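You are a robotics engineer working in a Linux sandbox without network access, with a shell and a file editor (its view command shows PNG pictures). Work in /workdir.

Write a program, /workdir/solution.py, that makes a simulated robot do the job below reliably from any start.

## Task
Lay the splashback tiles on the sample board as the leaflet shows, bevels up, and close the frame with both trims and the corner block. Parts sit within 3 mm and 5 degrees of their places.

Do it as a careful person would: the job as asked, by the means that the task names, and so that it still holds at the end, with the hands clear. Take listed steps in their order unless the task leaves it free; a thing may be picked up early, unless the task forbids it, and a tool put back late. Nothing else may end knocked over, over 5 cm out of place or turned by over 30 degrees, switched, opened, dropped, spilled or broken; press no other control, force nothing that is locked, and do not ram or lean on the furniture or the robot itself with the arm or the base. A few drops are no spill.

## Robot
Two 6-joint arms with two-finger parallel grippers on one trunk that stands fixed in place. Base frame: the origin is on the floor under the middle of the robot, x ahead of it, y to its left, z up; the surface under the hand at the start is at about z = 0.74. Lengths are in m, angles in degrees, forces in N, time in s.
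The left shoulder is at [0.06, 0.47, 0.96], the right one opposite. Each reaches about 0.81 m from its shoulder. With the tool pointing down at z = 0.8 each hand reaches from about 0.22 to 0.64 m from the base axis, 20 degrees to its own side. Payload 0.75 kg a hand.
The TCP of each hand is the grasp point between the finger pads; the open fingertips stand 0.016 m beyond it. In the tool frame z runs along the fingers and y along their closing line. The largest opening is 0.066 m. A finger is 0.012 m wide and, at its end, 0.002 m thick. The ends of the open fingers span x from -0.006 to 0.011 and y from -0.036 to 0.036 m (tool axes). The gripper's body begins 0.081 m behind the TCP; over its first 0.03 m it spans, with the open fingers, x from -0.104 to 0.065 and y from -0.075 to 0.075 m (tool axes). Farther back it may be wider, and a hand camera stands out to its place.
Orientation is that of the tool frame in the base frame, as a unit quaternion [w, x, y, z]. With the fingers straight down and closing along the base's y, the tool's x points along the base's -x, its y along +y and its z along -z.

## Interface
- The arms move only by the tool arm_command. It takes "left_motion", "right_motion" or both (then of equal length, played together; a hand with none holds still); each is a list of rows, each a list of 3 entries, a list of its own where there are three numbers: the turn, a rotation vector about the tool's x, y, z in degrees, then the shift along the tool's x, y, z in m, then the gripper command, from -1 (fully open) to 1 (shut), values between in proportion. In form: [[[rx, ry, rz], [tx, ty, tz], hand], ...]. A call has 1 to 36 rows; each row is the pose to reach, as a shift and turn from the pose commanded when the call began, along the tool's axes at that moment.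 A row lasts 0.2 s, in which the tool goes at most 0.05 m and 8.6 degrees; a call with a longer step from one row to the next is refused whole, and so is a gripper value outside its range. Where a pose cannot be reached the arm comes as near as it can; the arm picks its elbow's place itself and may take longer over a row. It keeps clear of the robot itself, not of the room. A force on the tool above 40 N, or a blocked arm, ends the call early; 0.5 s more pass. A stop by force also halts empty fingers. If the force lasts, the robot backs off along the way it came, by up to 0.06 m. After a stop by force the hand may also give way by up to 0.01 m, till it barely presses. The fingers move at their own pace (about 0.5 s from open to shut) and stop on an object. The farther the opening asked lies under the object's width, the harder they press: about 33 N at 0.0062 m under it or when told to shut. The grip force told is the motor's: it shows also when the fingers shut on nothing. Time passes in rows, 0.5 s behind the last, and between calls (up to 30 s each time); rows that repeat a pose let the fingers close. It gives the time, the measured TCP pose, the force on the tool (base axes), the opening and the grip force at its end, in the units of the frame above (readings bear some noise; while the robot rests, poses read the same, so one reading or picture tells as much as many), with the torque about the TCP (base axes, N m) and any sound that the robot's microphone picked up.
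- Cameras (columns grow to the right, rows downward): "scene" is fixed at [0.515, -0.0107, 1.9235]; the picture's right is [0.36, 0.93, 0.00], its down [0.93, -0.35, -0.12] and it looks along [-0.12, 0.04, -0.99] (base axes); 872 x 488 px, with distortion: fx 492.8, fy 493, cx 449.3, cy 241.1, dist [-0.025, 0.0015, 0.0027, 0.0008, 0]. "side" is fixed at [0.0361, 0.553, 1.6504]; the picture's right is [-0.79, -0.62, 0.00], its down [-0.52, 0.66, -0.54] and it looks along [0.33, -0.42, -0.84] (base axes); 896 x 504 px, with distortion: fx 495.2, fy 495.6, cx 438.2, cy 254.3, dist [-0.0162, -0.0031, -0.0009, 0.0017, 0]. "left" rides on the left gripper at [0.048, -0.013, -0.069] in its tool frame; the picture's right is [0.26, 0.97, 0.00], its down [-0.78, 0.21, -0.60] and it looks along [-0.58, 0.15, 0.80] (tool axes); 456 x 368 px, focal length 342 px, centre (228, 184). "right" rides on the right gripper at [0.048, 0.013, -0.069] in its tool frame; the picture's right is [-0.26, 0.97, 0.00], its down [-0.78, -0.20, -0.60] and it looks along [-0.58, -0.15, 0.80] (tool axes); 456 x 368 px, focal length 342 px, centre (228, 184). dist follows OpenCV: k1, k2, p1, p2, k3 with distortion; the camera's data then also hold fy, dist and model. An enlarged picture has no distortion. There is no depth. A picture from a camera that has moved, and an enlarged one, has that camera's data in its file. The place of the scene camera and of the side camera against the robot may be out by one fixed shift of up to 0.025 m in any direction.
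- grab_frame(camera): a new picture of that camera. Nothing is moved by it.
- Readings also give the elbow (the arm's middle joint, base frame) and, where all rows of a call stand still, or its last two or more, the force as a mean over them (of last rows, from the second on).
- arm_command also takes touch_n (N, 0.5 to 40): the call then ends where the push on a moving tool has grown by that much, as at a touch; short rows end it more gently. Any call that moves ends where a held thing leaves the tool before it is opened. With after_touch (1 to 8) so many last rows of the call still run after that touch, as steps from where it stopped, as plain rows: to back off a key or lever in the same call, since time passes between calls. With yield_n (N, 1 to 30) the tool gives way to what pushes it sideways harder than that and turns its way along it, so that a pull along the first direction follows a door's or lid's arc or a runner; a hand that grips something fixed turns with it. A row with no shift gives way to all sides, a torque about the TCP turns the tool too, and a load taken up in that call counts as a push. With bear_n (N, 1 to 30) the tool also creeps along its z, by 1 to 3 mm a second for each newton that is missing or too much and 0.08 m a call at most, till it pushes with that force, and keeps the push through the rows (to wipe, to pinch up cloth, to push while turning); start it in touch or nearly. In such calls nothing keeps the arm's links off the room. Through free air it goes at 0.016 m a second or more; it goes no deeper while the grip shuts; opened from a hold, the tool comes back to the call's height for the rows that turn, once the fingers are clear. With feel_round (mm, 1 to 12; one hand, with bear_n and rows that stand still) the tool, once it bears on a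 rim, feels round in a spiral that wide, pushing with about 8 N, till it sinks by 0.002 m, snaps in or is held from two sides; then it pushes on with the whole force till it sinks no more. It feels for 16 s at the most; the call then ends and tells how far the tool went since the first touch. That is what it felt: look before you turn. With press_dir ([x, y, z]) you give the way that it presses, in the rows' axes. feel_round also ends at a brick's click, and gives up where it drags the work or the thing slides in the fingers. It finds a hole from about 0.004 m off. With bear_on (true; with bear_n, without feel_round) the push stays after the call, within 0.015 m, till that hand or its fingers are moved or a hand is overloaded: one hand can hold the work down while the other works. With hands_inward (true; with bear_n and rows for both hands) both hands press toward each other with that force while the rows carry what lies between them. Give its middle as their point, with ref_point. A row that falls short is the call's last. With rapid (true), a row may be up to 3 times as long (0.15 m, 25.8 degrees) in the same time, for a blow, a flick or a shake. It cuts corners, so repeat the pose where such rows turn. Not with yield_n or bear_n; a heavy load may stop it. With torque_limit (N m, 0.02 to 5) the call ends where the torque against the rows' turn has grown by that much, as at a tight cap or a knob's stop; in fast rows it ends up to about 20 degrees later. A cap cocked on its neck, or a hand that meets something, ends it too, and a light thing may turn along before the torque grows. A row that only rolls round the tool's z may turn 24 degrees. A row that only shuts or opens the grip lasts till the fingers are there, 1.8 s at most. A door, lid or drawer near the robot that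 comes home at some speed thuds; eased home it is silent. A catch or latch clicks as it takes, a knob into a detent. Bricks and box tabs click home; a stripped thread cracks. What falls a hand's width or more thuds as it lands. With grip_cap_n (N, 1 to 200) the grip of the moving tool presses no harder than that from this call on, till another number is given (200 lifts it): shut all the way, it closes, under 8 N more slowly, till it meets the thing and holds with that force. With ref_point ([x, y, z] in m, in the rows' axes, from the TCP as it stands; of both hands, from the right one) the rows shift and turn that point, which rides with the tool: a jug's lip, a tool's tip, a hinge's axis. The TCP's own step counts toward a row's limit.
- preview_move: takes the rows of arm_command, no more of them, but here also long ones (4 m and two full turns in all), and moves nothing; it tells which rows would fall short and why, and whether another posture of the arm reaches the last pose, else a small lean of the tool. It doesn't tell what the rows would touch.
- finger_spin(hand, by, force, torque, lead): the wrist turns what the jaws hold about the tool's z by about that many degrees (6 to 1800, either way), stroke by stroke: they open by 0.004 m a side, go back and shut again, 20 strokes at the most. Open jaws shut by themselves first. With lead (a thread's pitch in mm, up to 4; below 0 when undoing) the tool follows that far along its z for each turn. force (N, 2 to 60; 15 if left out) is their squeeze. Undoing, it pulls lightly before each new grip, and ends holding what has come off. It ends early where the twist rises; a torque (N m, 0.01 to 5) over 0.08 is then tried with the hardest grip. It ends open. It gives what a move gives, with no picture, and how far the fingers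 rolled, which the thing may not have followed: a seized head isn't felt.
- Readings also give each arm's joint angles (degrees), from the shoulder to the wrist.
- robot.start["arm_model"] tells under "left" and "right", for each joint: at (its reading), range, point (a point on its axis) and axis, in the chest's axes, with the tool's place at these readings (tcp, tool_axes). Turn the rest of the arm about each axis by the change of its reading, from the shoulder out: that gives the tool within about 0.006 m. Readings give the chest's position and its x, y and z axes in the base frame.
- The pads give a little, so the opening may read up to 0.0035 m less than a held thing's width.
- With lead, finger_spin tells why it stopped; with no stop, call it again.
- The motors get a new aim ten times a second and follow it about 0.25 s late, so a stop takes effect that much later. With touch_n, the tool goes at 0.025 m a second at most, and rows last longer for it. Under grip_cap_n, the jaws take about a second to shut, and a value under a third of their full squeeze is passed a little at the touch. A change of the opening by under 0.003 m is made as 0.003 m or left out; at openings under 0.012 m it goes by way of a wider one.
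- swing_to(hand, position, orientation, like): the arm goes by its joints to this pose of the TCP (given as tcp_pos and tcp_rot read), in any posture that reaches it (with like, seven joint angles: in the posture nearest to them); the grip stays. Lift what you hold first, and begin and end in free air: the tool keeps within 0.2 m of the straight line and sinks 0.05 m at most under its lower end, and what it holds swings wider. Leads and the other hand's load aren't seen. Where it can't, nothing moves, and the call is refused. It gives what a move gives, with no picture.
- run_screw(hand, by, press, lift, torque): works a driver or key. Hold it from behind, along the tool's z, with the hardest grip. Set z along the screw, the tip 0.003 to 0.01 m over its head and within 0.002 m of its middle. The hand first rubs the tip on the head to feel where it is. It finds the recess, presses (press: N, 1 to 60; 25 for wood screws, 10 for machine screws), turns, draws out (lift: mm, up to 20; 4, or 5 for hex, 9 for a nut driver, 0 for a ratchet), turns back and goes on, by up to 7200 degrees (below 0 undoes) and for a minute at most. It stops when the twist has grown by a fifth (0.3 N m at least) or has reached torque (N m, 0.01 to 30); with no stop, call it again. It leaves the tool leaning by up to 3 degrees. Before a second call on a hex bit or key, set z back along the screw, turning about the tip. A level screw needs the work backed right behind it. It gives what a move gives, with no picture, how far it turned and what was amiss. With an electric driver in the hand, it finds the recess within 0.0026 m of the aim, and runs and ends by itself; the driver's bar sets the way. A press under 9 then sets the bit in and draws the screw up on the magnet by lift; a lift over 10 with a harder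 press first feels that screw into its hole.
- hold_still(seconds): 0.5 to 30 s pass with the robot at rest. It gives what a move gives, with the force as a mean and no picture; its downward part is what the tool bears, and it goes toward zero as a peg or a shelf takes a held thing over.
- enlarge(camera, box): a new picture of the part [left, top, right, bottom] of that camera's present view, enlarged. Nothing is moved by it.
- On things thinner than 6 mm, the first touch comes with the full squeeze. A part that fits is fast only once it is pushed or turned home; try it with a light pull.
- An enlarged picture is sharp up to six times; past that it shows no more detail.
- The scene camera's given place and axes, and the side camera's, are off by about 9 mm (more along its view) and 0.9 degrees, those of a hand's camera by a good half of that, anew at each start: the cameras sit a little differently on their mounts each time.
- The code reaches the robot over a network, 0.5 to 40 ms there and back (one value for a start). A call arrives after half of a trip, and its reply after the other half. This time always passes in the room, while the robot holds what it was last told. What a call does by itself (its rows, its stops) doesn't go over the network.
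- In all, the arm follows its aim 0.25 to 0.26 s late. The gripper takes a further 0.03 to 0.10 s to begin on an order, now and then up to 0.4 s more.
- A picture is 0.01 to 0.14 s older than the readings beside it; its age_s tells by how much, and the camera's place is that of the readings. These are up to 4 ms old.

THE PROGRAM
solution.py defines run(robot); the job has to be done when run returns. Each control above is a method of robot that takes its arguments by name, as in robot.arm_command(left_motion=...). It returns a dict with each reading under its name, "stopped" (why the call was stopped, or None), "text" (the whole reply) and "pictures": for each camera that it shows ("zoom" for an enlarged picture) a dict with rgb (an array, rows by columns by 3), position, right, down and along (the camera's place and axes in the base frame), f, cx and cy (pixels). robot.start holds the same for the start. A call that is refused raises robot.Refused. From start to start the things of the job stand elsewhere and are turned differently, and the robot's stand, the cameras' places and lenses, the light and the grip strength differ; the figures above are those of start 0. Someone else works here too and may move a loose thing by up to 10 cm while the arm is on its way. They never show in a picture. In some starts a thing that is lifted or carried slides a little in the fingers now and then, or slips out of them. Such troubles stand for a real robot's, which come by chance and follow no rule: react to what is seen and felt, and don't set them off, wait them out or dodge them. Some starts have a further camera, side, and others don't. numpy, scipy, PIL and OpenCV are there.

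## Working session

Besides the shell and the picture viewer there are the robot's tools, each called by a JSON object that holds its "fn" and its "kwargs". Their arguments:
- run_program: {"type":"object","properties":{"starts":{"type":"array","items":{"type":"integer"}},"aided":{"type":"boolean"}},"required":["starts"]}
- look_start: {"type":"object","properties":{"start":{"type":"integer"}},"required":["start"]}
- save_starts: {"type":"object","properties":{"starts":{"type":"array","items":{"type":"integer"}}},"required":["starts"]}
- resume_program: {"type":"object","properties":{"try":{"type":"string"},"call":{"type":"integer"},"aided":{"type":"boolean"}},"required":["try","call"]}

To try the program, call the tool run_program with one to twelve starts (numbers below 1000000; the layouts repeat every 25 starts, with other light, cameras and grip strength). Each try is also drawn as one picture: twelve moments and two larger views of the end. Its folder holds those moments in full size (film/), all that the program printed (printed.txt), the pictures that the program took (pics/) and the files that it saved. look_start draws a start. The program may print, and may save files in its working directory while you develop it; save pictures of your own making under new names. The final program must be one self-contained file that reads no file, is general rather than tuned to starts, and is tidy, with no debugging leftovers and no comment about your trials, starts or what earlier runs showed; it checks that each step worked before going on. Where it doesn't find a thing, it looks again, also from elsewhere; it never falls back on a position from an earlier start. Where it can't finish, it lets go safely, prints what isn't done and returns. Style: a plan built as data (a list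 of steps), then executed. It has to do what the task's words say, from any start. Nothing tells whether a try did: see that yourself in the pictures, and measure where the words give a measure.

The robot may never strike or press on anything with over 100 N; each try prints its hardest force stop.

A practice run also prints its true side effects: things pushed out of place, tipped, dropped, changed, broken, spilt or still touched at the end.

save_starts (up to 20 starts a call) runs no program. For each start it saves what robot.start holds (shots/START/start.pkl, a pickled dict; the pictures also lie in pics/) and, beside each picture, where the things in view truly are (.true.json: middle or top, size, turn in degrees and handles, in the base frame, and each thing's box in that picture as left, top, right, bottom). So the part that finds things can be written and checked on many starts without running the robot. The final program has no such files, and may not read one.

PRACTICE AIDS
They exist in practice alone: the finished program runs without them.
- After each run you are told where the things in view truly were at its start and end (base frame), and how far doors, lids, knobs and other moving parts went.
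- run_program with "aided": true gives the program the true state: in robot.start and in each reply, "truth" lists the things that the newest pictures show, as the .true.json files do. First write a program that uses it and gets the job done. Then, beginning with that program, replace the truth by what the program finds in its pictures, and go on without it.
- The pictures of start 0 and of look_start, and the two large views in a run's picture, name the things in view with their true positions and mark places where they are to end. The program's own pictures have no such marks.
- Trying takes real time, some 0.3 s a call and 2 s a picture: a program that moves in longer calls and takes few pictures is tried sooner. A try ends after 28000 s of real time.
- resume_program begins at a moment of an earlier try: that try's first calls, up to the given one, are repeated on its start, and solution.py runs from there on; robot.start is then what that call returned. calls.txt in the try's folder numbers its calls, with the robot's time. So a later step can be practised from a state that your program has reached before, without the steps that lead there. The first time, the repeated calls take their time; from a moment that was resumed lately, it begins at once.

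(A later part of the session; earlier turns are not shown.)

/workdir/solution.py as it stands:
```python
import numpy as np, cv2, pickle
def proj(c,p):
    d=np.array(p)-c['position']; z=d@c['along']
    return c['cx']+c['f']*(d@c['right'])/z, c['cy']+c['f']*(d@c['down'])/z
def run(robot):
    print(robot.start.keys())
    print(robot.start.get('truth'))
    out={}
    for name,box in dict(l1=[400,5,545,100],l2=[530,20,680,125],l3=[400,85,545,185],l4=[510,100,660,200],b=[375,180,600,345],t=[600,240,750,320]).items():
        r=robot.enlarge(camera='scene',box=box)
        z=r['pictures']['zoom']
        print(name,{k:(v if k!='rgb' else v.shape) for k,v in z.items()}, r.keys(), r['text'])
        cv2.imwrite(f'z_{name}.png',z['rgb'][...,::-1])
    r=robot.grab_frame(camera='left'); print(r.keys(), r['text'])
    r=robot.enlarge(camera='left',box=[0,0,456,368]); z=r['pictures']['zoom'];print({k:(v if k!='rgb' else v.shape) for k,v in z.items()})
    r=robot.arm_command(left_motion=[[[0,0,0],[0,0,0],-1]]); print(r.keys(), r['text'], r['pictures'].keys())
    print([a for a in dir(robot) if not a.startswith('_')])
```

```bash
cd /workdir && ls -R runs/003_start1 | head -50; cat runs/003_start1/calls.txt; head -c 1500 runs/003_start1/printed.txt; cd runs/003_start1; python3 -c "
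import cv2,numpy as np,glob
fs=sorted(glob.glob('**/z_l*.png',recursive=True)); print(fs)
ims=[cv2.imread(f) for f in fs]
print([i.shape for i in ims])
h=min(i.shape[0] for i in ims);w=min(i.shape[1] for i in ims)
ims=[i[:h,:w] for i in ims]
cv2.imwrite('/workdir/v/leaf.png',np.vstack([np.hstack(ims[:2]),np.hstack(ims[2:])]))
"
```

```text
runs/003_start1:
calls.txt
film
film.png
pics
printed.txt
solution.py
z_b.png
z_l1.png
z_l2.png
z_l3.png
z_l4.png
z_t.png

runs/003_start1/film:
00_0s.png
01_0s.png
02_0s.png
03_0s.png
04_0s.png
05_0s.png
06_1s.png
07_1s.png
08_1s.png
09_1s.png
10_1s.png
11_1s.png

runs/003_start1/pics:
000_left.json
000_left.png
000_right.json
000_right.png
000_scene.json
000_scene.png
000_side.json
000_side.png
001_zoom.json
001_zoom.png
002_zoom.json
002_zoom.png
003_zoom.json
003_zoom.png
004_zoom.json
004_zoom.png
005_zoom.json
005_zoom.png
006_zoom.json
006_zoom.png
007_left.json
1 0.1 s enlarge
2 0.1 s enlarge
3 0.2 s enlarge
4 0.2 s enlarge
5 0.3 s enlarge
6 0.3 s enlarge
7 0.4 s grab_frame
8 0.4 s enlarge
9 1.1 s arm_command
dict_keys(['stopped', 'text', 'clock', 'left_tcp_pos', 'left_tcp_rot', 'left_contact_force', 'left_torque', 'left_gripper_width', 'left_gripper_force', 'left_joint angles', 'left_elbow', 'right_tcp_pos', 'right_tcp_rot', 'right_contact_force', 'right_torque', 'right_gripper_width', 'right_gripper_force', 'right_joint angles', 'right_elbow', 'chest position', 'chest axes', 'truth', 'pictures', 'arm_model'])
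[{'name': 'black tile', 'centre': [0.339, 0.401, 0.745], 'size': [0.098, 0.049, 0.01], 'yaw': -48.0, 'tilt': 0, 'foot_top_z': [0.74, 0.75]}, {'name': 'black tile', 'centre': [0.44, 0.215, 0.745], 'size': [0.098, 0.049, 0.01], 'yaw': -89.0, 'tilt': 0, 'foot_top_z': [0.74, 0.75]}, {'name': 'black tile', 'centre': [0.364, -0.449, 0.745], 'size': [0.098, 0.049, 0.01], 'yaw': 139.0, 'tilt': 0, 'foot_top_z': [0.74, 0.75]}, {'name': 'grey half tile', 'centre': [0.666, -0.305, 0.745], 'size': [0.049, 0.049, 0.01], 'yaw': -71.0, 'tilt': 0, 'foot_top_z': [0.74, 0.75]}, {'name': 'grey tile', 'centre': [0.353, 0.216, 0.745], 'size': [0.098, 0.049, 0.01], 'yaw': -108.0, 'tilt': 0, 'foot_top_z': [0.74, 0.75]}, {'name': 'grey tile', 'centre': [0.514, 0.363, 0.745], 'size': [0.098, 0.049, 0.01], 'yaw': -85.0, 'tilt': 0, 'foot_top_z': [0.74, 0.75]}, {'name': 'grey half tile', 'centre': [0.509, -0.355, 0.745], 'size': [0.049, 0.049, 0.01], 'yaw': -20.0, 'tilt': 0, 'foot_top_z': [0.74, 0.75]}, {'name': 'black tile', 'centre': [0.733, 0.282, 0.745], 'size': [0.098, 0.049, 0.01], 'yaw': -78.0, ['z_l1.png', 'z_l2.png', 'z_l3.png', 'z_l4.png']
[(487, 872, 3), (487, 872, 3), (487, 872, 3), (487, 872, 3)]
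```

View /workdir/v/leaf.png

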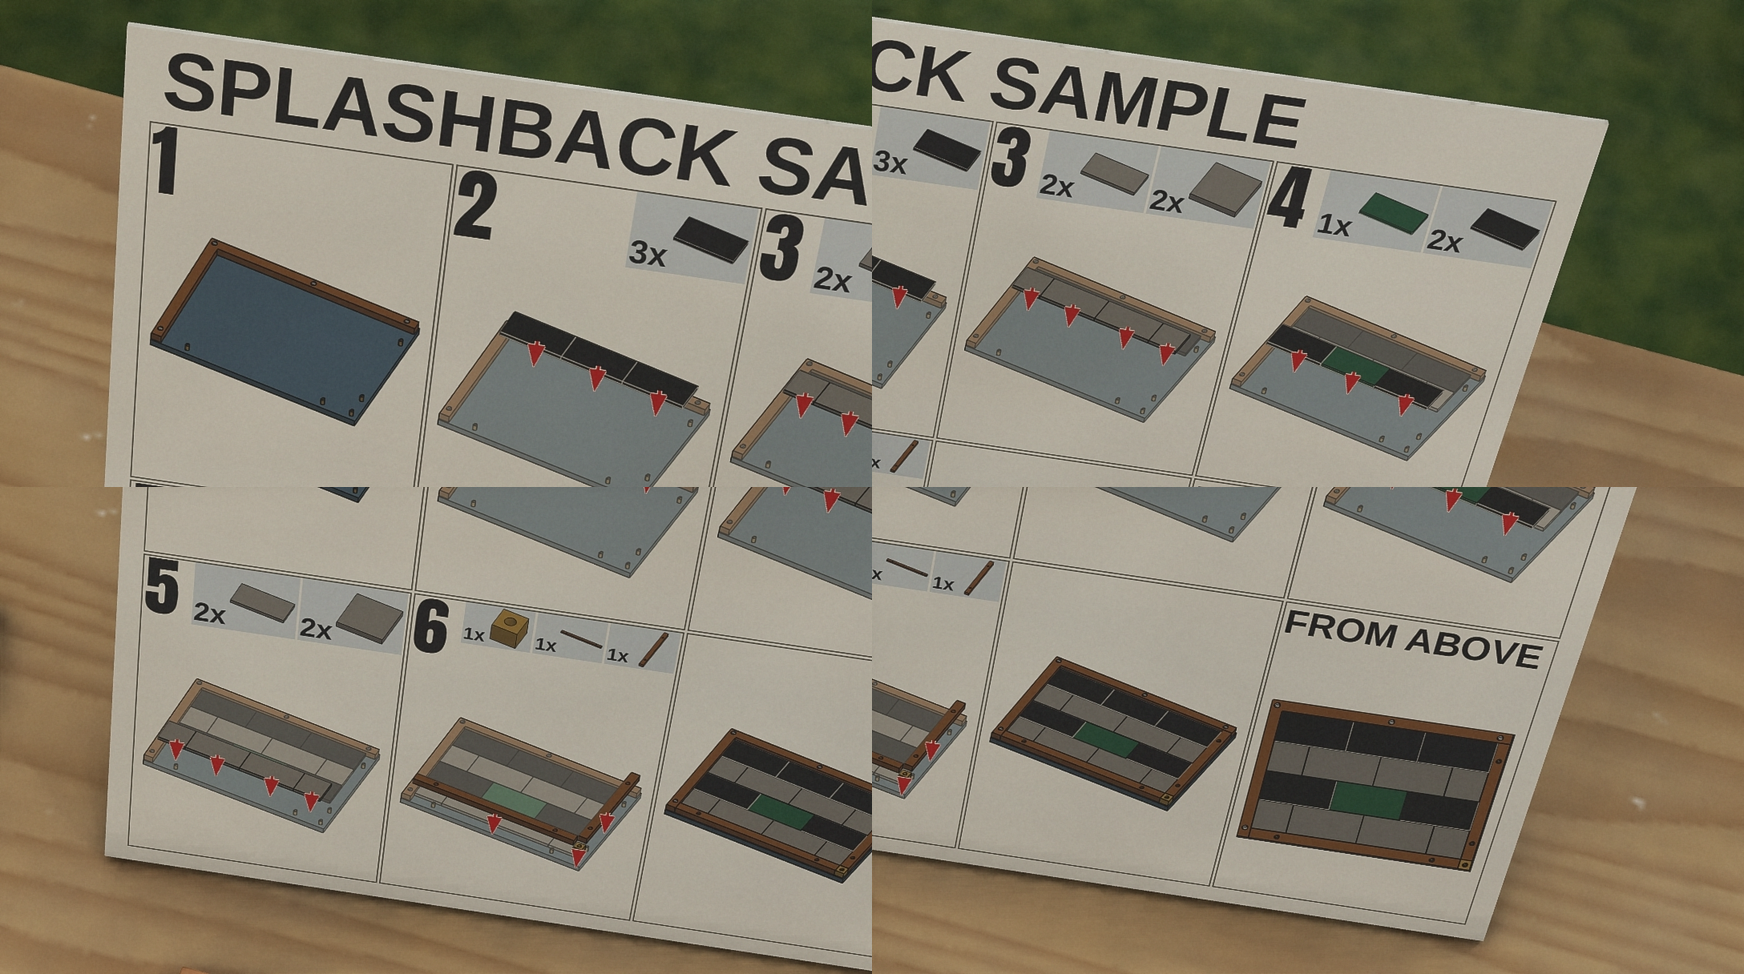

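View /workdir/runs/003_start1/z_b.png

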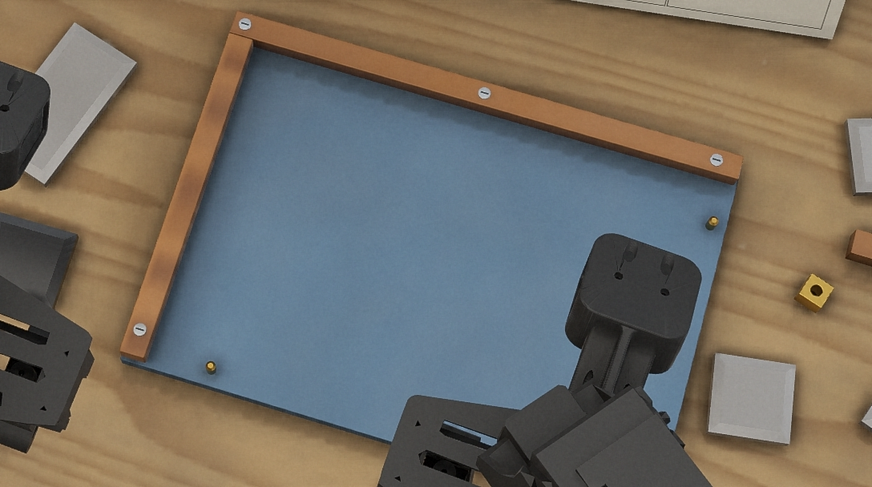

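View /workdir/runs/003_start1/z_t.png

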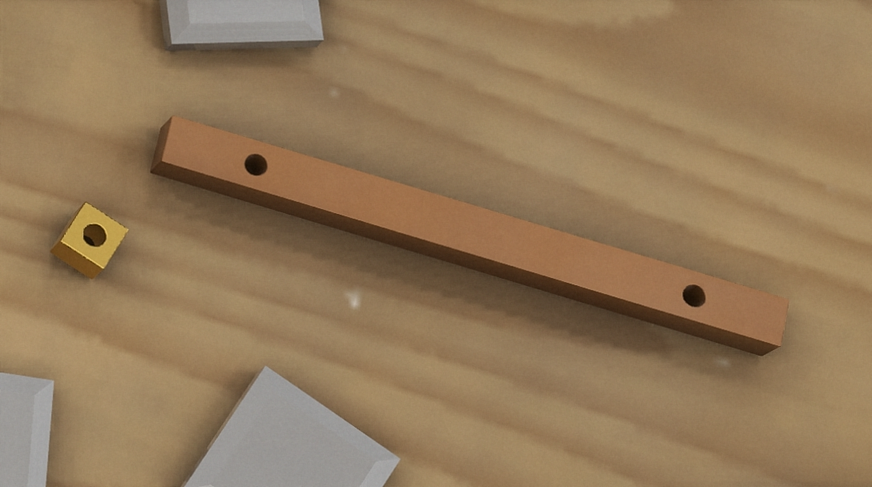

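View /workdir/runs/003_start1/film.png

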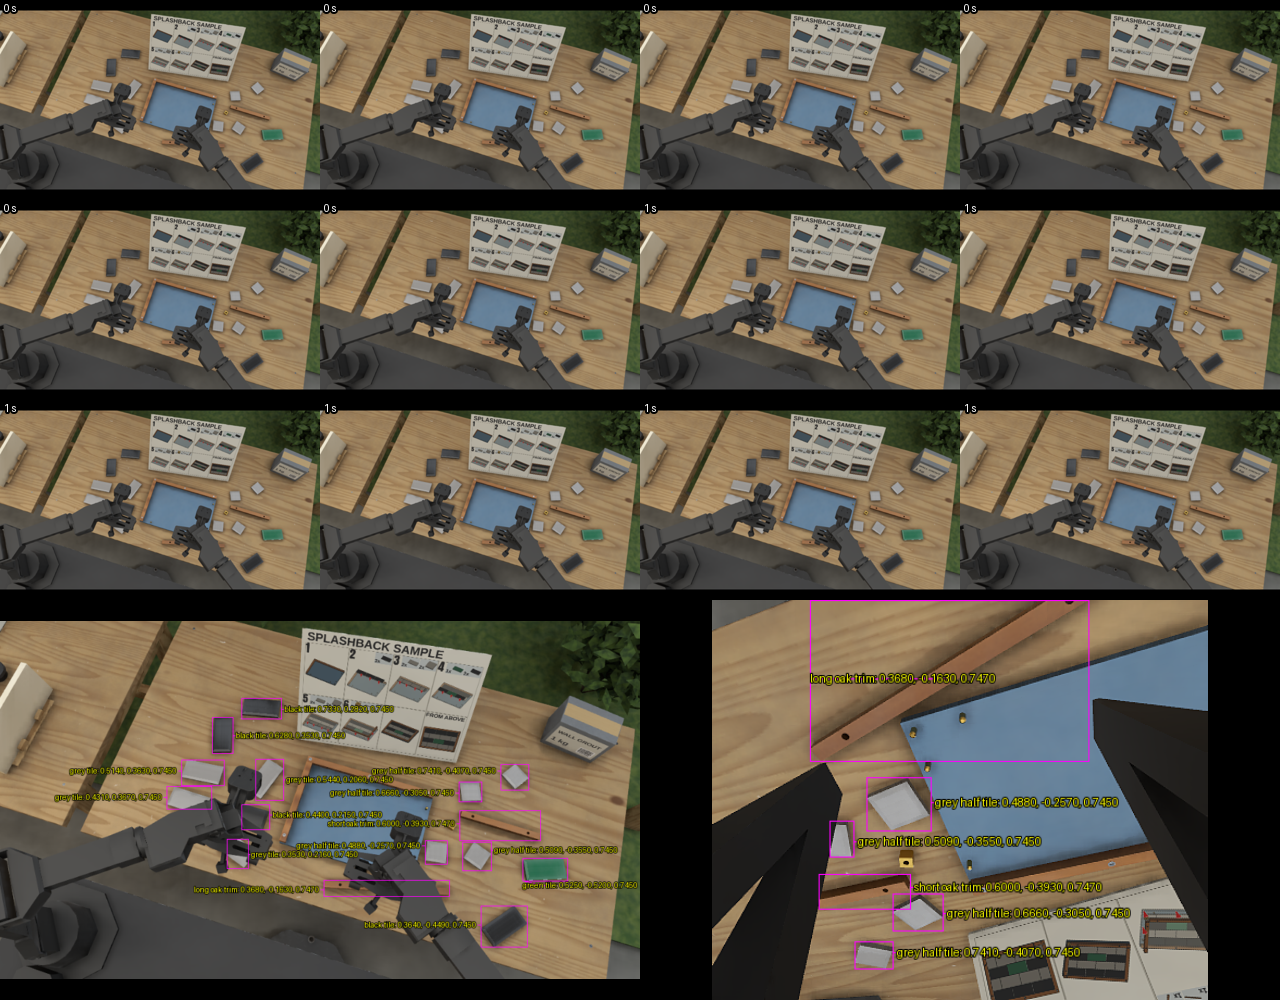

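```bash
cd /workdir && cat > dev_board0.py <<'EOF'
import pickle, numpy as np, cv2, json, glob
def project(c,P):
    d=P-c['position']; z=d@c['along']; x=(d@c['right'])/z; y=(d@c['down'])/z
    if 'dist' in c:
        k1,k2,p1,p2,k3=c['dist']; r2=x*x+y*y; k=1+k1*r2+k2*r2*r2
        x,y=x*k+2*p1*x*y+p2*(r2+2*x*x), y*k+p1*(r2+2*y*y)+2*p2*x*y
    return np.stack([c['cx']+c['f']*x,c['cy']+c.get('fy',c['f'])*y],-1)
ims=[]
for s in range(25):
    d=pickle.load(open(f'shots/{s}/start.pkl','rb')); c=d['pictures']['scene']
    xs=np.arange(0.95,0.15,-0.002); ys=np.arange(0.7,-0.75,-0.002)
    X,Y=np.meshgrid(xs,ys,indexing='ij'); P=np.stack([X,Y,np.full_like(X,0.75)],-1)
    uv=project(c,P).astype(np.float32)
    o=cv2.remap(c['rgb'],uv[...,0],uv[...,1],cv2.INTER_LINEAR)
    hsv=cv2.cvtColor(o,cv2.COLOR_RGB2HSV)
    m=((hsv[...,0]>95)&(hsv[...,0]<115)&(hsv[...,1]>60)&(hsv[...,2]>60)).astype(np.uint8)
    m=cv2.morphologyEx(m,cv2.MORPH_OPEN,np.ones((5,5)))
    pts=np.stack([X[m>0],Y[m>0]],1).astype(np.float32); pts=pts[(abs(pts[:,1])<0.3)&(pts[:,0]<0.75)]
    r=cv2.minAreaRect(pts)
    th=json.load(open(f'shots/{s}/pics/000_scene.true.json'))['things']
    sh=lambda t:np.hypot(t['centre'][0]-0.06,abs(t['centre'][1])-0.47)
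    print(s,np.round(r[0],3),np.round(r[1],3),round((r[2]+45)%90-45,1),'max reach',round(max(map(sh,th)),3),'min',round(min(map(sh,th)),3),[(t['name'][:5],t['centre'][:2],t['yaw']) for t in th if 'trim' in t['name']], set(t['foot_top_z'][0] for t in th))
    o=np.ascontiguousarray(o[...,::-1]); cv2.putText(o,str(s),(5,25),0,0.9,(0,0,255),2)
    ims.append(cv2.resize(o,None,fx=0.66,fy=0.66,interpolation=cv2.INTER_AREA))
ims=ims[9:]
cv2.imwrite('v/ortho.jpg',np.vstack([np.hstack(ims[i:i+4]) for i in range(0,16,4)]))
EOF
python3 dev_board0.py
```

```text
0 [ 0.514 -0.073] [0.308 0.209] -0.8 max reach 0.644 min 0.319 [('short', [0.61, -0.38], -90.0), ('long ', [0.308, -0.065], -89.0)] {0.74}
1 [ 0.472 -0.061] [0.302 0.204] 0.0 max reach 0.699 min 0.287 [('short', [0.6, -0.393], -91.0), ('long ', [0.368, -0.163], -76.0)] {0.74}
2 [ 0.5   -0.156] [0.212 0.284] 0.0 max reach 0.698 min 0.297 [('short', [0.428, -0.607], -177.0), ('long ', [0.33, -0.128], 96.0)] {0.74}
3 [ 0.554 -0.063] [0.208 0.306] 0.0 max reach 0.674 min 0.326 [('short', [0.72, -0.406], 50.0), ('long ', [0.387, -0.058], -85.0)] {0.74}
4 [ 0.503 -0.155] [0.202 0.286] 0.0 max reach 0.707 min 0.341 [('short', [0.621, -0.416], -13.0), ('long ', [0.355, -0.112], -93.0)] {0.74}
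5 [ 0.457 -0.073] [0.294 0.198] 0.0 max reach 0.611 min 0.242 [('short', [0.56, -0.372], 178.0), ('long ', [0.272, -0.102], -95.0)] {0.74}
6 [ 0.56  -0.012] [0.304 0.208] 0.0 max reach 0.727 min 0.337 [('short', [0.774, -0.335], 154.0), ('long ', [0.374, 0.06], -103.0)] {0.74}
7 [0.554 0.046] [0.216 0.312] 0.0 max reach 0.717 min 0.338 [('short', [0.608, -0.235], 161.0), ('long ', [0.345, 0.052], 91.0)] {0.74}
8 [ 0.489 -0.065] [0.308 0.212] -0.5 max reach 0.67 min 0.28 [('short', [0.658, -0.384], -17.0), ('long ', [0.351, -0.026], -94.0)] {0.74}
9 [ 0.62  -0.097] [0.098 0.028] 0.0 max reach 0.712 min 0.352 [('short', [0.767, -0.382], 173.0), ('long ', [0.39, -0.033], -99.0)] {0.74}
10 [ 0.563 -0.014] [0.308 0.21 ] 0.0 max reach 0.71 min 0.36 [('short', [0.73, -0.312], 154.0), ('long ', [0.394, 0.071], -80.0)] {0.74}
11 [ 0.484 -0.052] [0.204 0.3  ] 0.0 max reach 0.691 min 0.292 [('short', [0.541, -0.551], -31.0), ('long ', [0.356, -0.038], -85.0)] {0.74}
12 [0.411 0.02 ] [0.304 0.202] 0.0 max reach 0.644 min 0.182 [('short', [0.614, -0.299], 69.0), ('long ', [0.225, 0.146], -98.0)] {0.74}
13 [0.453 0.09 ] [0.203 0.303] 1.1 max reach 0.647 min 0.234 [('short', [0.617, -0.333], -32.0), ('long ', [0.299, 0.044], 106.0)] {0.74}
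14 [0.456 0.038] [0.3   0.204] 0.0 max reach 0.643 min 0.258 [('short', [0.493, -0.24], 90.0), ('long ', [0.273, 0.054], -93.0)] {0.74}
15 [ 0.579 -0.135] [0.046 0.136] 22.8 max reach 0.647 min 0.299 [('short', [0.591, -0.39], -92.0), ('long ', [0.316, -0.056], -87.0)] {0.74}
16 [ 0.506 -0.154] [0.198 0.29 ] 0.6 max reach 0.69 min 0.284 [('short', [0.648, -0.505], 18.0), ('long ', [0.332, -0.085], -84.0)] {0.74}
17 [ 0.452 -0.099] [0.302 0.208] 0.0 max reach 0.641 min 0.246 [('short', [0.636, -0.386], 26.0), ('long ', [0.303, -0.076], -82.0)] {0.74}
18 [0.566 0.021] [0.444 0.34 ] 12.1 max reach 0.656 min 0.287 [('short', [0.624, -0.294], -167.0), ('long ', [0.309, -0.085], -84.0)] {0.74}
19 [ 0.502 -0.057] [0.306 0.206] -0.6 max reach 0.68 min 0.307 [('short', [0.531, -0.526], -105.0), ('long ', [0.313, -0.027], -91.0)] {0.74}
20 [0.468 0.192] [0.212 0.208] 0.0 max reach 0.666 min 0.213 [('short', [0.578, -0.171], -84.0), ('long ', [0.265, 0.235], -90.0)] {0.74}
21 [0.552 0.008] [0.308 0.212] 0.0 max reach 0.721 min 0.331 [('short', [0.772, -0.357], 9.0), ('long ', [0.378, -0.02], -89.0)] {0.74}
22 [ 0.497 -0.048] [0.299 0.2  ] -0.5 max reach 0.704 min 0.317 [('short', [0.609, -0.462], -176.0), ('long ', [0.313, -0.067], -89.0)] {0.74}
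23 [ 0.465 -0.04 ] [0.312 0.212] -0.7 max reach 0.647 min 0.235 [('short', [0.542, -0.513], 10.0), ('long ', [0.299, -0.057], -94.0)] {0.74}
24 [ 0.548 -0.051] [0.428 0.319] 4.9 max reach 0.679 min 0.258 [('short', [0.569, -0.479], 166.0), ('long ', [0.285, 0.013], 80.0)] {0.74}
```

View /workdir/v/ortho.jpg

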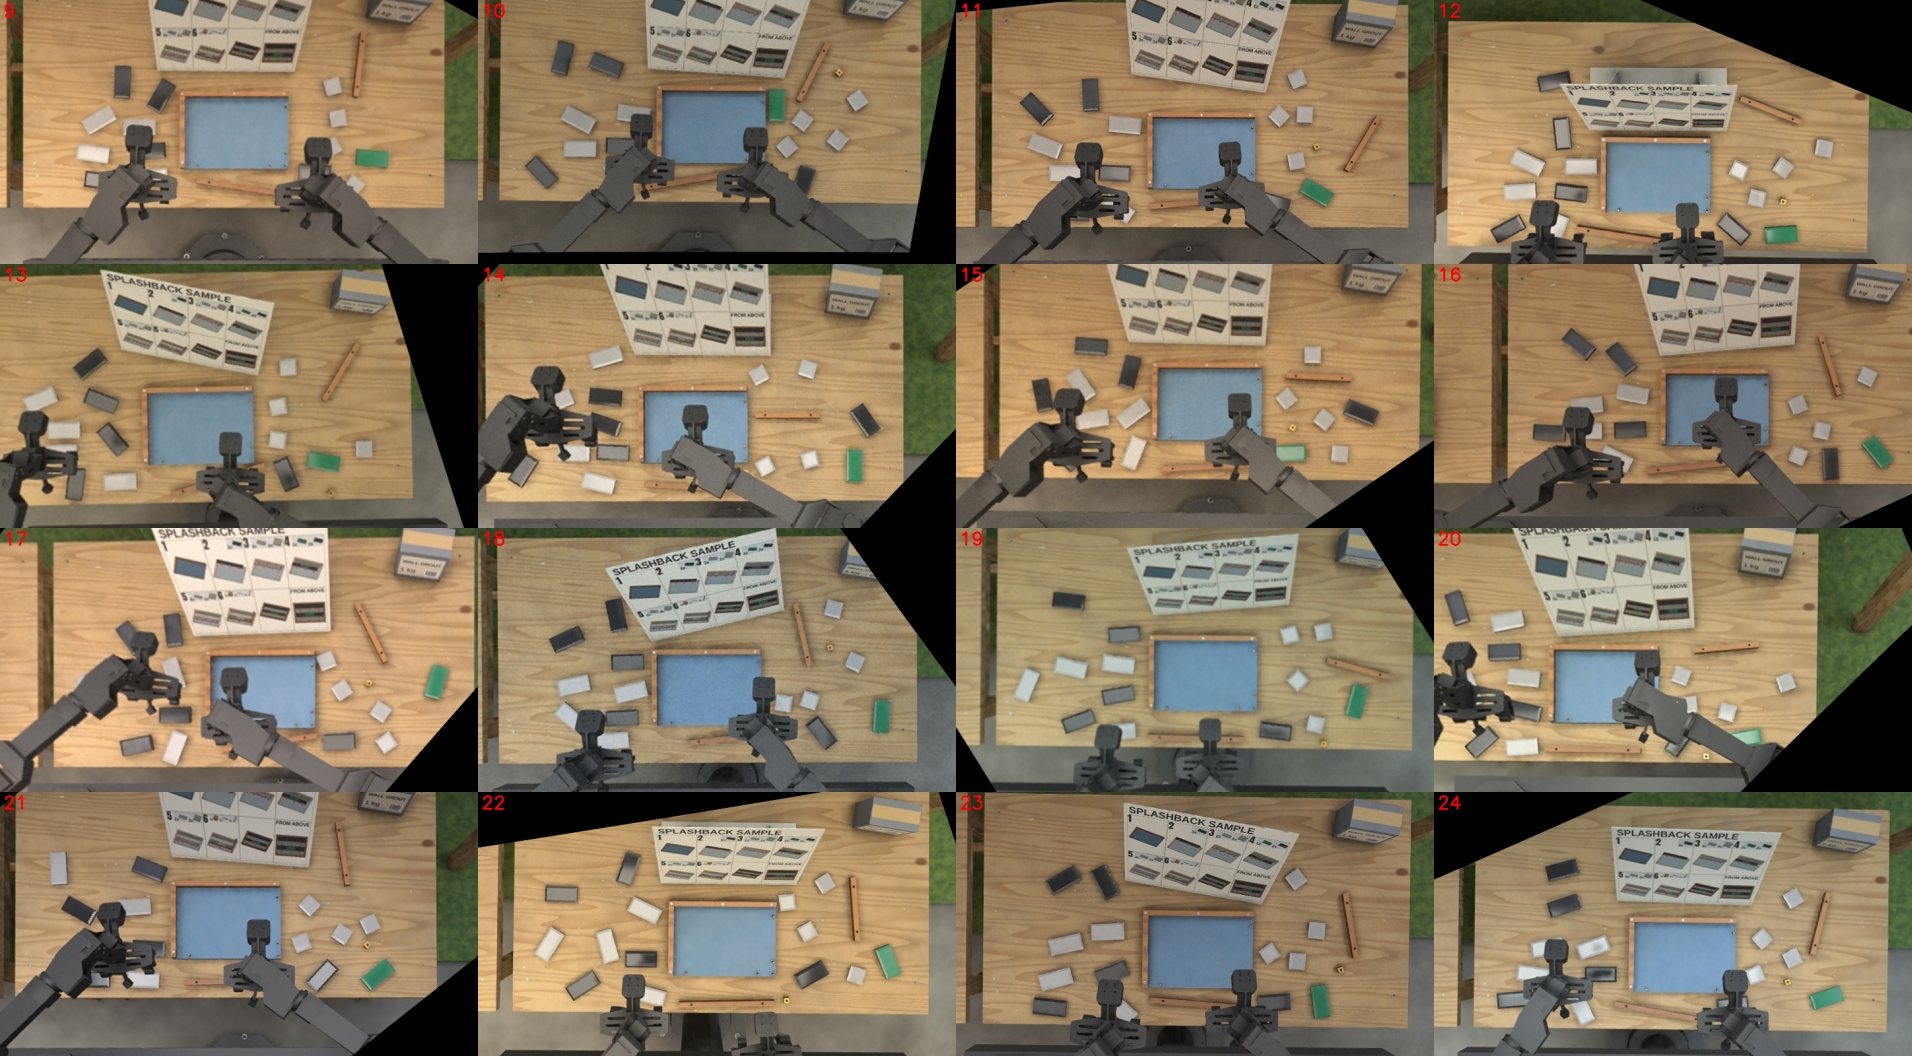

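```bash
cd /workdir
cat > lib0.py <<'EOF'
import numpy as np, cv2, pickle, time
from scipy.spatial.transform import Rotation as Rot
def rv(v): return Rot.from_rotvec(v).as_matrix()
def lg(R): return Rot.from_matrix(R).as_rotvec()
def T(R,p):
    M=np.eye(4); M[:3,:3]=R; M[:3,3]=p; return M
def qR(q): return Rot.from_quat([q[1],q[2],q[3],q[0]]).as_matrix()
def Rq(R):
    q=Rot.from_matrix(R).as_quat(); return [float(q[3]),float(q[0]),float(q[1]),float(q[2])]
DOWN=np.diag([-1.,1,-1])
def tool(p,yaw=0,tilt=0,taz=0):
    """yaw about z from DOWN; tilt: fingers point outward along azimuth taz"""
    a=np.radians(taz)
    return T(rv(np.radians(tilt)*np.array([np.sin(a),-np.cos(a),0]))@rv([0,0,np.radians(yaw)])@DOWN,p)
class Arm:
    def __init__(s,robot,side,log):
        s.r=robot; s.side=side; s.log=log; s.last=robot.start; s.cmd=s.pose(); s.grip=-1
    def pose(s): return T(qR(s.last[s.side+'_tcp_rot']),s.last[s.side+'_tcp_pos'])
    def rows(s,poses,grip=None,**kw):
        if grip is not None: s.grip=grip
        for i in range(0,len(poses),36):
            ch=poses[i:i+36]; I=np.linalg.inv(s.cmd); rows=[]
            for P in ch:
                D=I@P; rows.append([np.degrees(lg(D[:3,:3])).tolist(),D[:3,3].tolist(),float(s.grip)])
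            s.last=s.r.arm_command(**{s.side+'_motion':rows},**kw); s.cmd=ch[-1].copy()
            s.log.append(('move',s.side,s.cmd.copy(),{k:v for k,v in s.last.items() if k!='pictures'}))
            if s.last['stopped']: print('STOP',s.last['stopped']); break
        return s.last
    def line(s,P,step=0.04,ang=7,hold=0,A=None):
        A=s.cmd if A is None else A; w=lg(A[:3,:3].T@P[:3,:3]); d=P[:3,3]-A[:3,3]
        n=max(1,int(np.ceil(max(np.linalg.norm(d)/step,np.degrees(np.linalg.norm(w))/ang))))
        return [T(A[:3,:3]@rv(w*k/n),A[:3,3]+d*k/n) for k in range(1,n+1)]+[P]*hold
    def go(s,P,step=0.04,ang=7,hold=0,grip=None,**kw): return s.rows(s.line(P,step,ang,hold),grip,**kw)
    def swing(s,P,like=None):
        kw={} if like is None else dict(like=like)
        s.last=s.r.swing_to(hand=s.side,position=P[:3,3].tolist(),orientation=Rq(P[:3,:3]),**kw); s.cmd=P.copy()
        s.log.append(('swing',s.side,s.cmd.copy(),{k:v for k,v in s.last.items() if k!='pictures'}))
        return s.last
    def err(s):
        P=s.pose(); return np.round((P[:3,3]-s.cmd[:3,3])*1000,1),np.round(np.degrees(lg(P[:3,:3]@s.cmd[:3,:3].T)),2)
    def show(s,tag=''):
        print(tag,s.last['clock'],*s.err(),s.last[s.side+'_contact_force'],s.last[s.side+'_joint angles'],s.last[s.side+'_gripper_width'])
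def proj(c,P):
    d=np.asarray(P)-c['position']; z=d@c['along']; x=(d@c['right'])/z; y=(d@c['down'])/z
    if 'dist' in c:
        k1,k2,p1,p2,k3=c['dist']; r2=x*x+y*y; k=1+k1*r2+k2*r2*r2
        x,y=x*k+2*p1*x*y+p2*(r2+2*x*x), y*k+p1*(r2+2*y*y)+2*p2*x*y
    return np.stack([c['cx']+c['f']*x,c['cy']+c.get('fy',c['f'])*y],-1)
def zoom(robot,cam,c,pts):
    uv=proj(c,np.array(pts)); lo=uv.min(0); hi=uv.max(0); h,w=c['rgb'].shape[:2]
    box=[int(max(0,lo[0])),int(max(0,lo[1])),int(min(w,hi[0])),int(min(h,hi[1]))]
    return robot.enlarge(camera=cam,box=box)['pictures']['zoom']
def boxpts(c,r): return [np.array(c)+np.array([a*r[0],b*r[1],d*r[2]]) for a in(-1,1) for b in(-1,1) for d in(-1,1)]
EOF
cat > e1.py <<'EOF'
def run(robot):
    log=[]; L=Arm(robot,'left',log); R=Arm(robot,'right',log); sc=robot.start['pictures']['scene']; sd=robot.start['pictures']['side']
    t=time.time()
    L.swing(tool([0.08,0.2,1.02],-90)); L.show('L park'); print(time.time()-t)
    R.swing(tool([0.08,-0.2,1.02],90)); R.show('R park'); print(time.time()-t)
    log.append(('pic','scene',robot.grab_frame(camera='scene')['pictures']['scene']));print(time.time()-t)
    log.append(('pic','board',zoom(robot,'scene',sc,boxpts([0.5,-0.07,0.75],[0.13,0.19,0]))));print(time.time()-t)
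    c=np.array([0.44,-0.14,0.87])
    R.go(tool(c+[0,0,0.1])); R.show('over');print(time.time()-t)
    R.go(tool(c)); R.show('down');print(time.time()-t)
    for k in range(3): R.go(R.cmd); R.show('wait')
    R.last=robot.hold_still(seconds=3); R.show('3s')
    for ax in range(3):
        for sgn in (1,-1,-1,1):
            for k in range(5):
                c[ax]+=sgn*0.002; R.go(tool(c)); R.show(f'ax{ax} {sgn}')
    print(time.time()-t)
    pickle.dump(log,open('log.pkl','wb'))
EOF
cat lib0.py e1.py > solution.py
```

```text
(no output)
```

{"fn": "run_program", "kwargs": {"starts": [8]}}

```text
start 8: the program ran to its end; ended at 57 s after 70 calls; force stops 0; side effects: none; picture: runs/004_start8/film.png
truly, at the start (base frame, m): black tile middle [0.34, 0.468, 0.745], turned -83.0 degrees; black tile middle [0.44, 0.218, 0.745], turned 70.0 degrees; black tile middle [0.352, -0.283, 0.745], turned -179.0 degrees; grey half tile middle [0.53, -0.297, 0.745], turned -120.0 degrees; grey tile middle [0.345, 0.244, 0.745], turned -75.0 degrees; grey tile middle [0.714, 0.324, 0.745], turned 64.0 degrees; grey half tile middle [0.699, -0.469, 0.745], turned -79.0 degrees; black tile middle [0.607, 0.212, 0.745], turned 104.0 degrees; green tile middle [0.338, -0.415, 0.745], turned -54.0 degrees; black tile middle [0.588, 0.345, 0.745], turned 60.0 degrees; grey half tile middle [0.47, -0.408, 0.745], turned 22.0 degrees; grey tile middle [0.466, 0.401, 0.745], turned 42.0 degrees; grey tile middle [0.525, 0.215, 0.745], turned -88.0 degrees; grey half tile middle [0.67, -0.293, 0.745], turned -114.0 degrees; short oak trim middle [0.658, -0.384, 0.747], turned -17.0 degrees; long oak trim middle [0.351, -0.026, 0.747], turned -94.0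 degrees
truly, at the end (base frame, m): black tile middle [0.34, 0.468, 0.745], turned -83.0 degrees; black tile middle [0.44, 0.218, 0.745], turned 70.0 degrees; black tile middle [0.352, -0.283, 0.745], turned -179.0 degrees; grey half tile middle [0.53, -0.297, 0.745], turned -120.0 degrees; grey tile middle [0.345, 0.244, 0.745], turned -75.0 degrees; grey tile middle [0.714, 0.324, 0.745], turned 64.0 degrees; grey half tile middle [0.699, -0.469, 0.745], turned -79.0 degrees; black tile middle [0.607, 0.212, 0.745], turned 104.0 degrees; green tile middle [0.338, -0.415, 0.745], turned -54.0 degrees; black tile middle [0.588, 0.345, 0.745], turned 60.0 degrees; grey half tile middle [0.47, -0.408, 0.745], turned 22.0 degrees; grey tile middle [0.466, 0.401, 0.745], turned 42.0 degrees; grey tile middle [0.525, 0.215, 0.745], turned -88.0 degrees; grey half tile middle [0.67, -0.293, 0.745], turned -114.0 degrees; short oak trim middle [0.658, -0.384, 0.747], turned -17.0 degrees; long oak trim middle [0.351, -0.026, 0.747], turned -94.0 degrees
7, 35.9, 0.0, 76.3, -0.1, 69.5, 40.6] 0.066
ax1 1 42.2 [ -3.7  -4.9 -12.6] [-1.03  1.15  0.11] [-4.8, -3.8, -1.7] [40.9, 35.9, 0.0, 75.9, -0.1, 69.8, 40.7] 0.066
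ax2 1 42.9 [ -3.9  -5.1 -14.3] [-1.03  1.15  0.11] [-3.4, -2.4, -0.6] [40.9, 35.9, 0.0, 75.8, -0.1, 70.0, 40.7] 0.066
ax2 1 43.6 [ -4.4  -5.6 -16. ] [-1.26  1.37  0.11] [-3.3, -2.5, -2.0] [40.9, 35.9, 0.0, 75.8, -0.1, 70.3, 40.7] 0.066
ax2 1 44.3 [ -4.4  -5.4 -16.3] [-1.37  1.37  0.11] [-3.0, -2.3, -2.5] [40.9, 35.9, 0.0, 75.4, -0.1, 70.7, 40.7] 0.066
ax2 1 45.1 [ -4.2  -5.1 -17.5] [-1.37  1.49  0.11] [-0.4, 0.1, -3.1] [40.9, 35.9, 0.0, 75.3, -0.1, 71.0, 40.7] 0.066
ax2 1 45.8 [ -4.8  -5.6 -19.1] [-1.6   1.72  0.11] [-0.9, -1.2, -3.9] [40.9, 35.8, 0.0, 75.2, -0.1, 71.3, 40.7] 0.066
ax2 -1 46.5 [ -4.7  -5.5 -16.8] [-1.6   1.72  0.11] [1.4, 1.5, -1.5] [40.9, 35.8, 0.0, 75.2, -0.1, 71.3, 40.7] 0.066
ax2 -1 47.2 [ -4.9  -5.3 -14.3] [-1.49  1.6   0.11] [-2.2, -2.3, -0.6] [40.9, 35.8, 0.0, 75.1, -0.1, 71.3, 40.7] 0.066
ax2 -1 48.0 [ -3.9  -4.3 -12.2] [-1.26  1.37  0.11] [-0.7, -0.5, -0.2] [40.9, 35.8, 0.0, 75.1, -0.1, 71.0, 40.8] 0.066
ax2 -1 48.7 [ -3.3  -3.4 -10.3] [-1.15  1.03  0.11] [3.3, 2.1, -0.2] [40.9, 35.8, 0.0, 75.1, -0.1, 70.6, 40.8] 0.066
ax2 -1 49.4 [-1.9 -2.6 -8.5] [-0.8   0.8   0.11] [2.8, 2.8, 1.6] [40.9, 35.8, 0.0, 75.1, -0.1, 70.2, 40.8] 0.066
ax2 -1 50.1 [-1.5 -2.1 -6.6] [-0.69  0.57  0.11] [2.5, 1.2, 2.0] [40.9, 35.8, 0.0, 75.1, -0.1, 70.0, 40.8] 0.066
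ax2 -1 50.8 [-1.5 -2.1 -5.6] [-0.57  0.46  0.11] [-0.6, 0.6, 2.0] [40.9, 35.8, 0.0, 75.3, -0.1, 69.7, 40.8] 0.066
ax2 -1 51.5 [-1.1 -1.7 -3.7] [-0.57  0.34  0.11] [0.3, 0.6, 2.5] [40.9, 35.8, 0.0, 75.3, -0.1, 69.5, 40.8] 0.066
ax2 -1 52.3 [-1.1 -1.6 -3.1] [-0.34  0.34  0.11] [1.8, 1.3, 3.1] [40.9, 35.8, 0.0, 75.6, -0.1, 69.1, 40.8] 0.066
ax2 -1 53.0 [-1.2 -1.6 -2. ] [-0.34  0.34  0.11] [0.6, 1.0, 2.5] [40.9, 35.9, 0.0, 75.8, -0.1, 68.9, 40.8] 0.066
ax2 1 53.7 [-1.5 -1.8 -4.8] [-0.34  0.34  0.11] [-2.3, -0.9, 1.6] [40.9, 35.9, 0.0, 75.8, -0.1, 68.9, 40.8] 0.066
ax2 1 54.4 [-1.6 -1.8 -6.9] [-0.34  0.34  0.11] [-1.1, -0.4, 1.1] [40.9, 36.0, 0.0, 75.8, -0.1, 68.9, 40.8] 0.066
ax2 1 55.1 [-2.5 -2.5 -8.9] [-0.69  0.57  0.11] [-1.1, -1.7, -1.3] [41.0, 36.0, 0.0, 75.8, -0.1, 69.2, 40.8] 0.066
ax2 1 55.9 [ -3.3  -3.3 -10.9] [-0.8   0.92  0.11] [-2.5, -2.0, -0.6] [41.0, 36.0, 0.0, 75.8, -0.1, 69.5, 40.8] 0.066
ax2 1 56.6 [ -3.9  -3.6 -12.4] [-1.15  1.15  0.11] [-3.8, -3.2, -1.5] [41.0, 36.0, 0.0, 75.7, -0.1, 69.9, 40.8] 0.066
31.159711837768555
```

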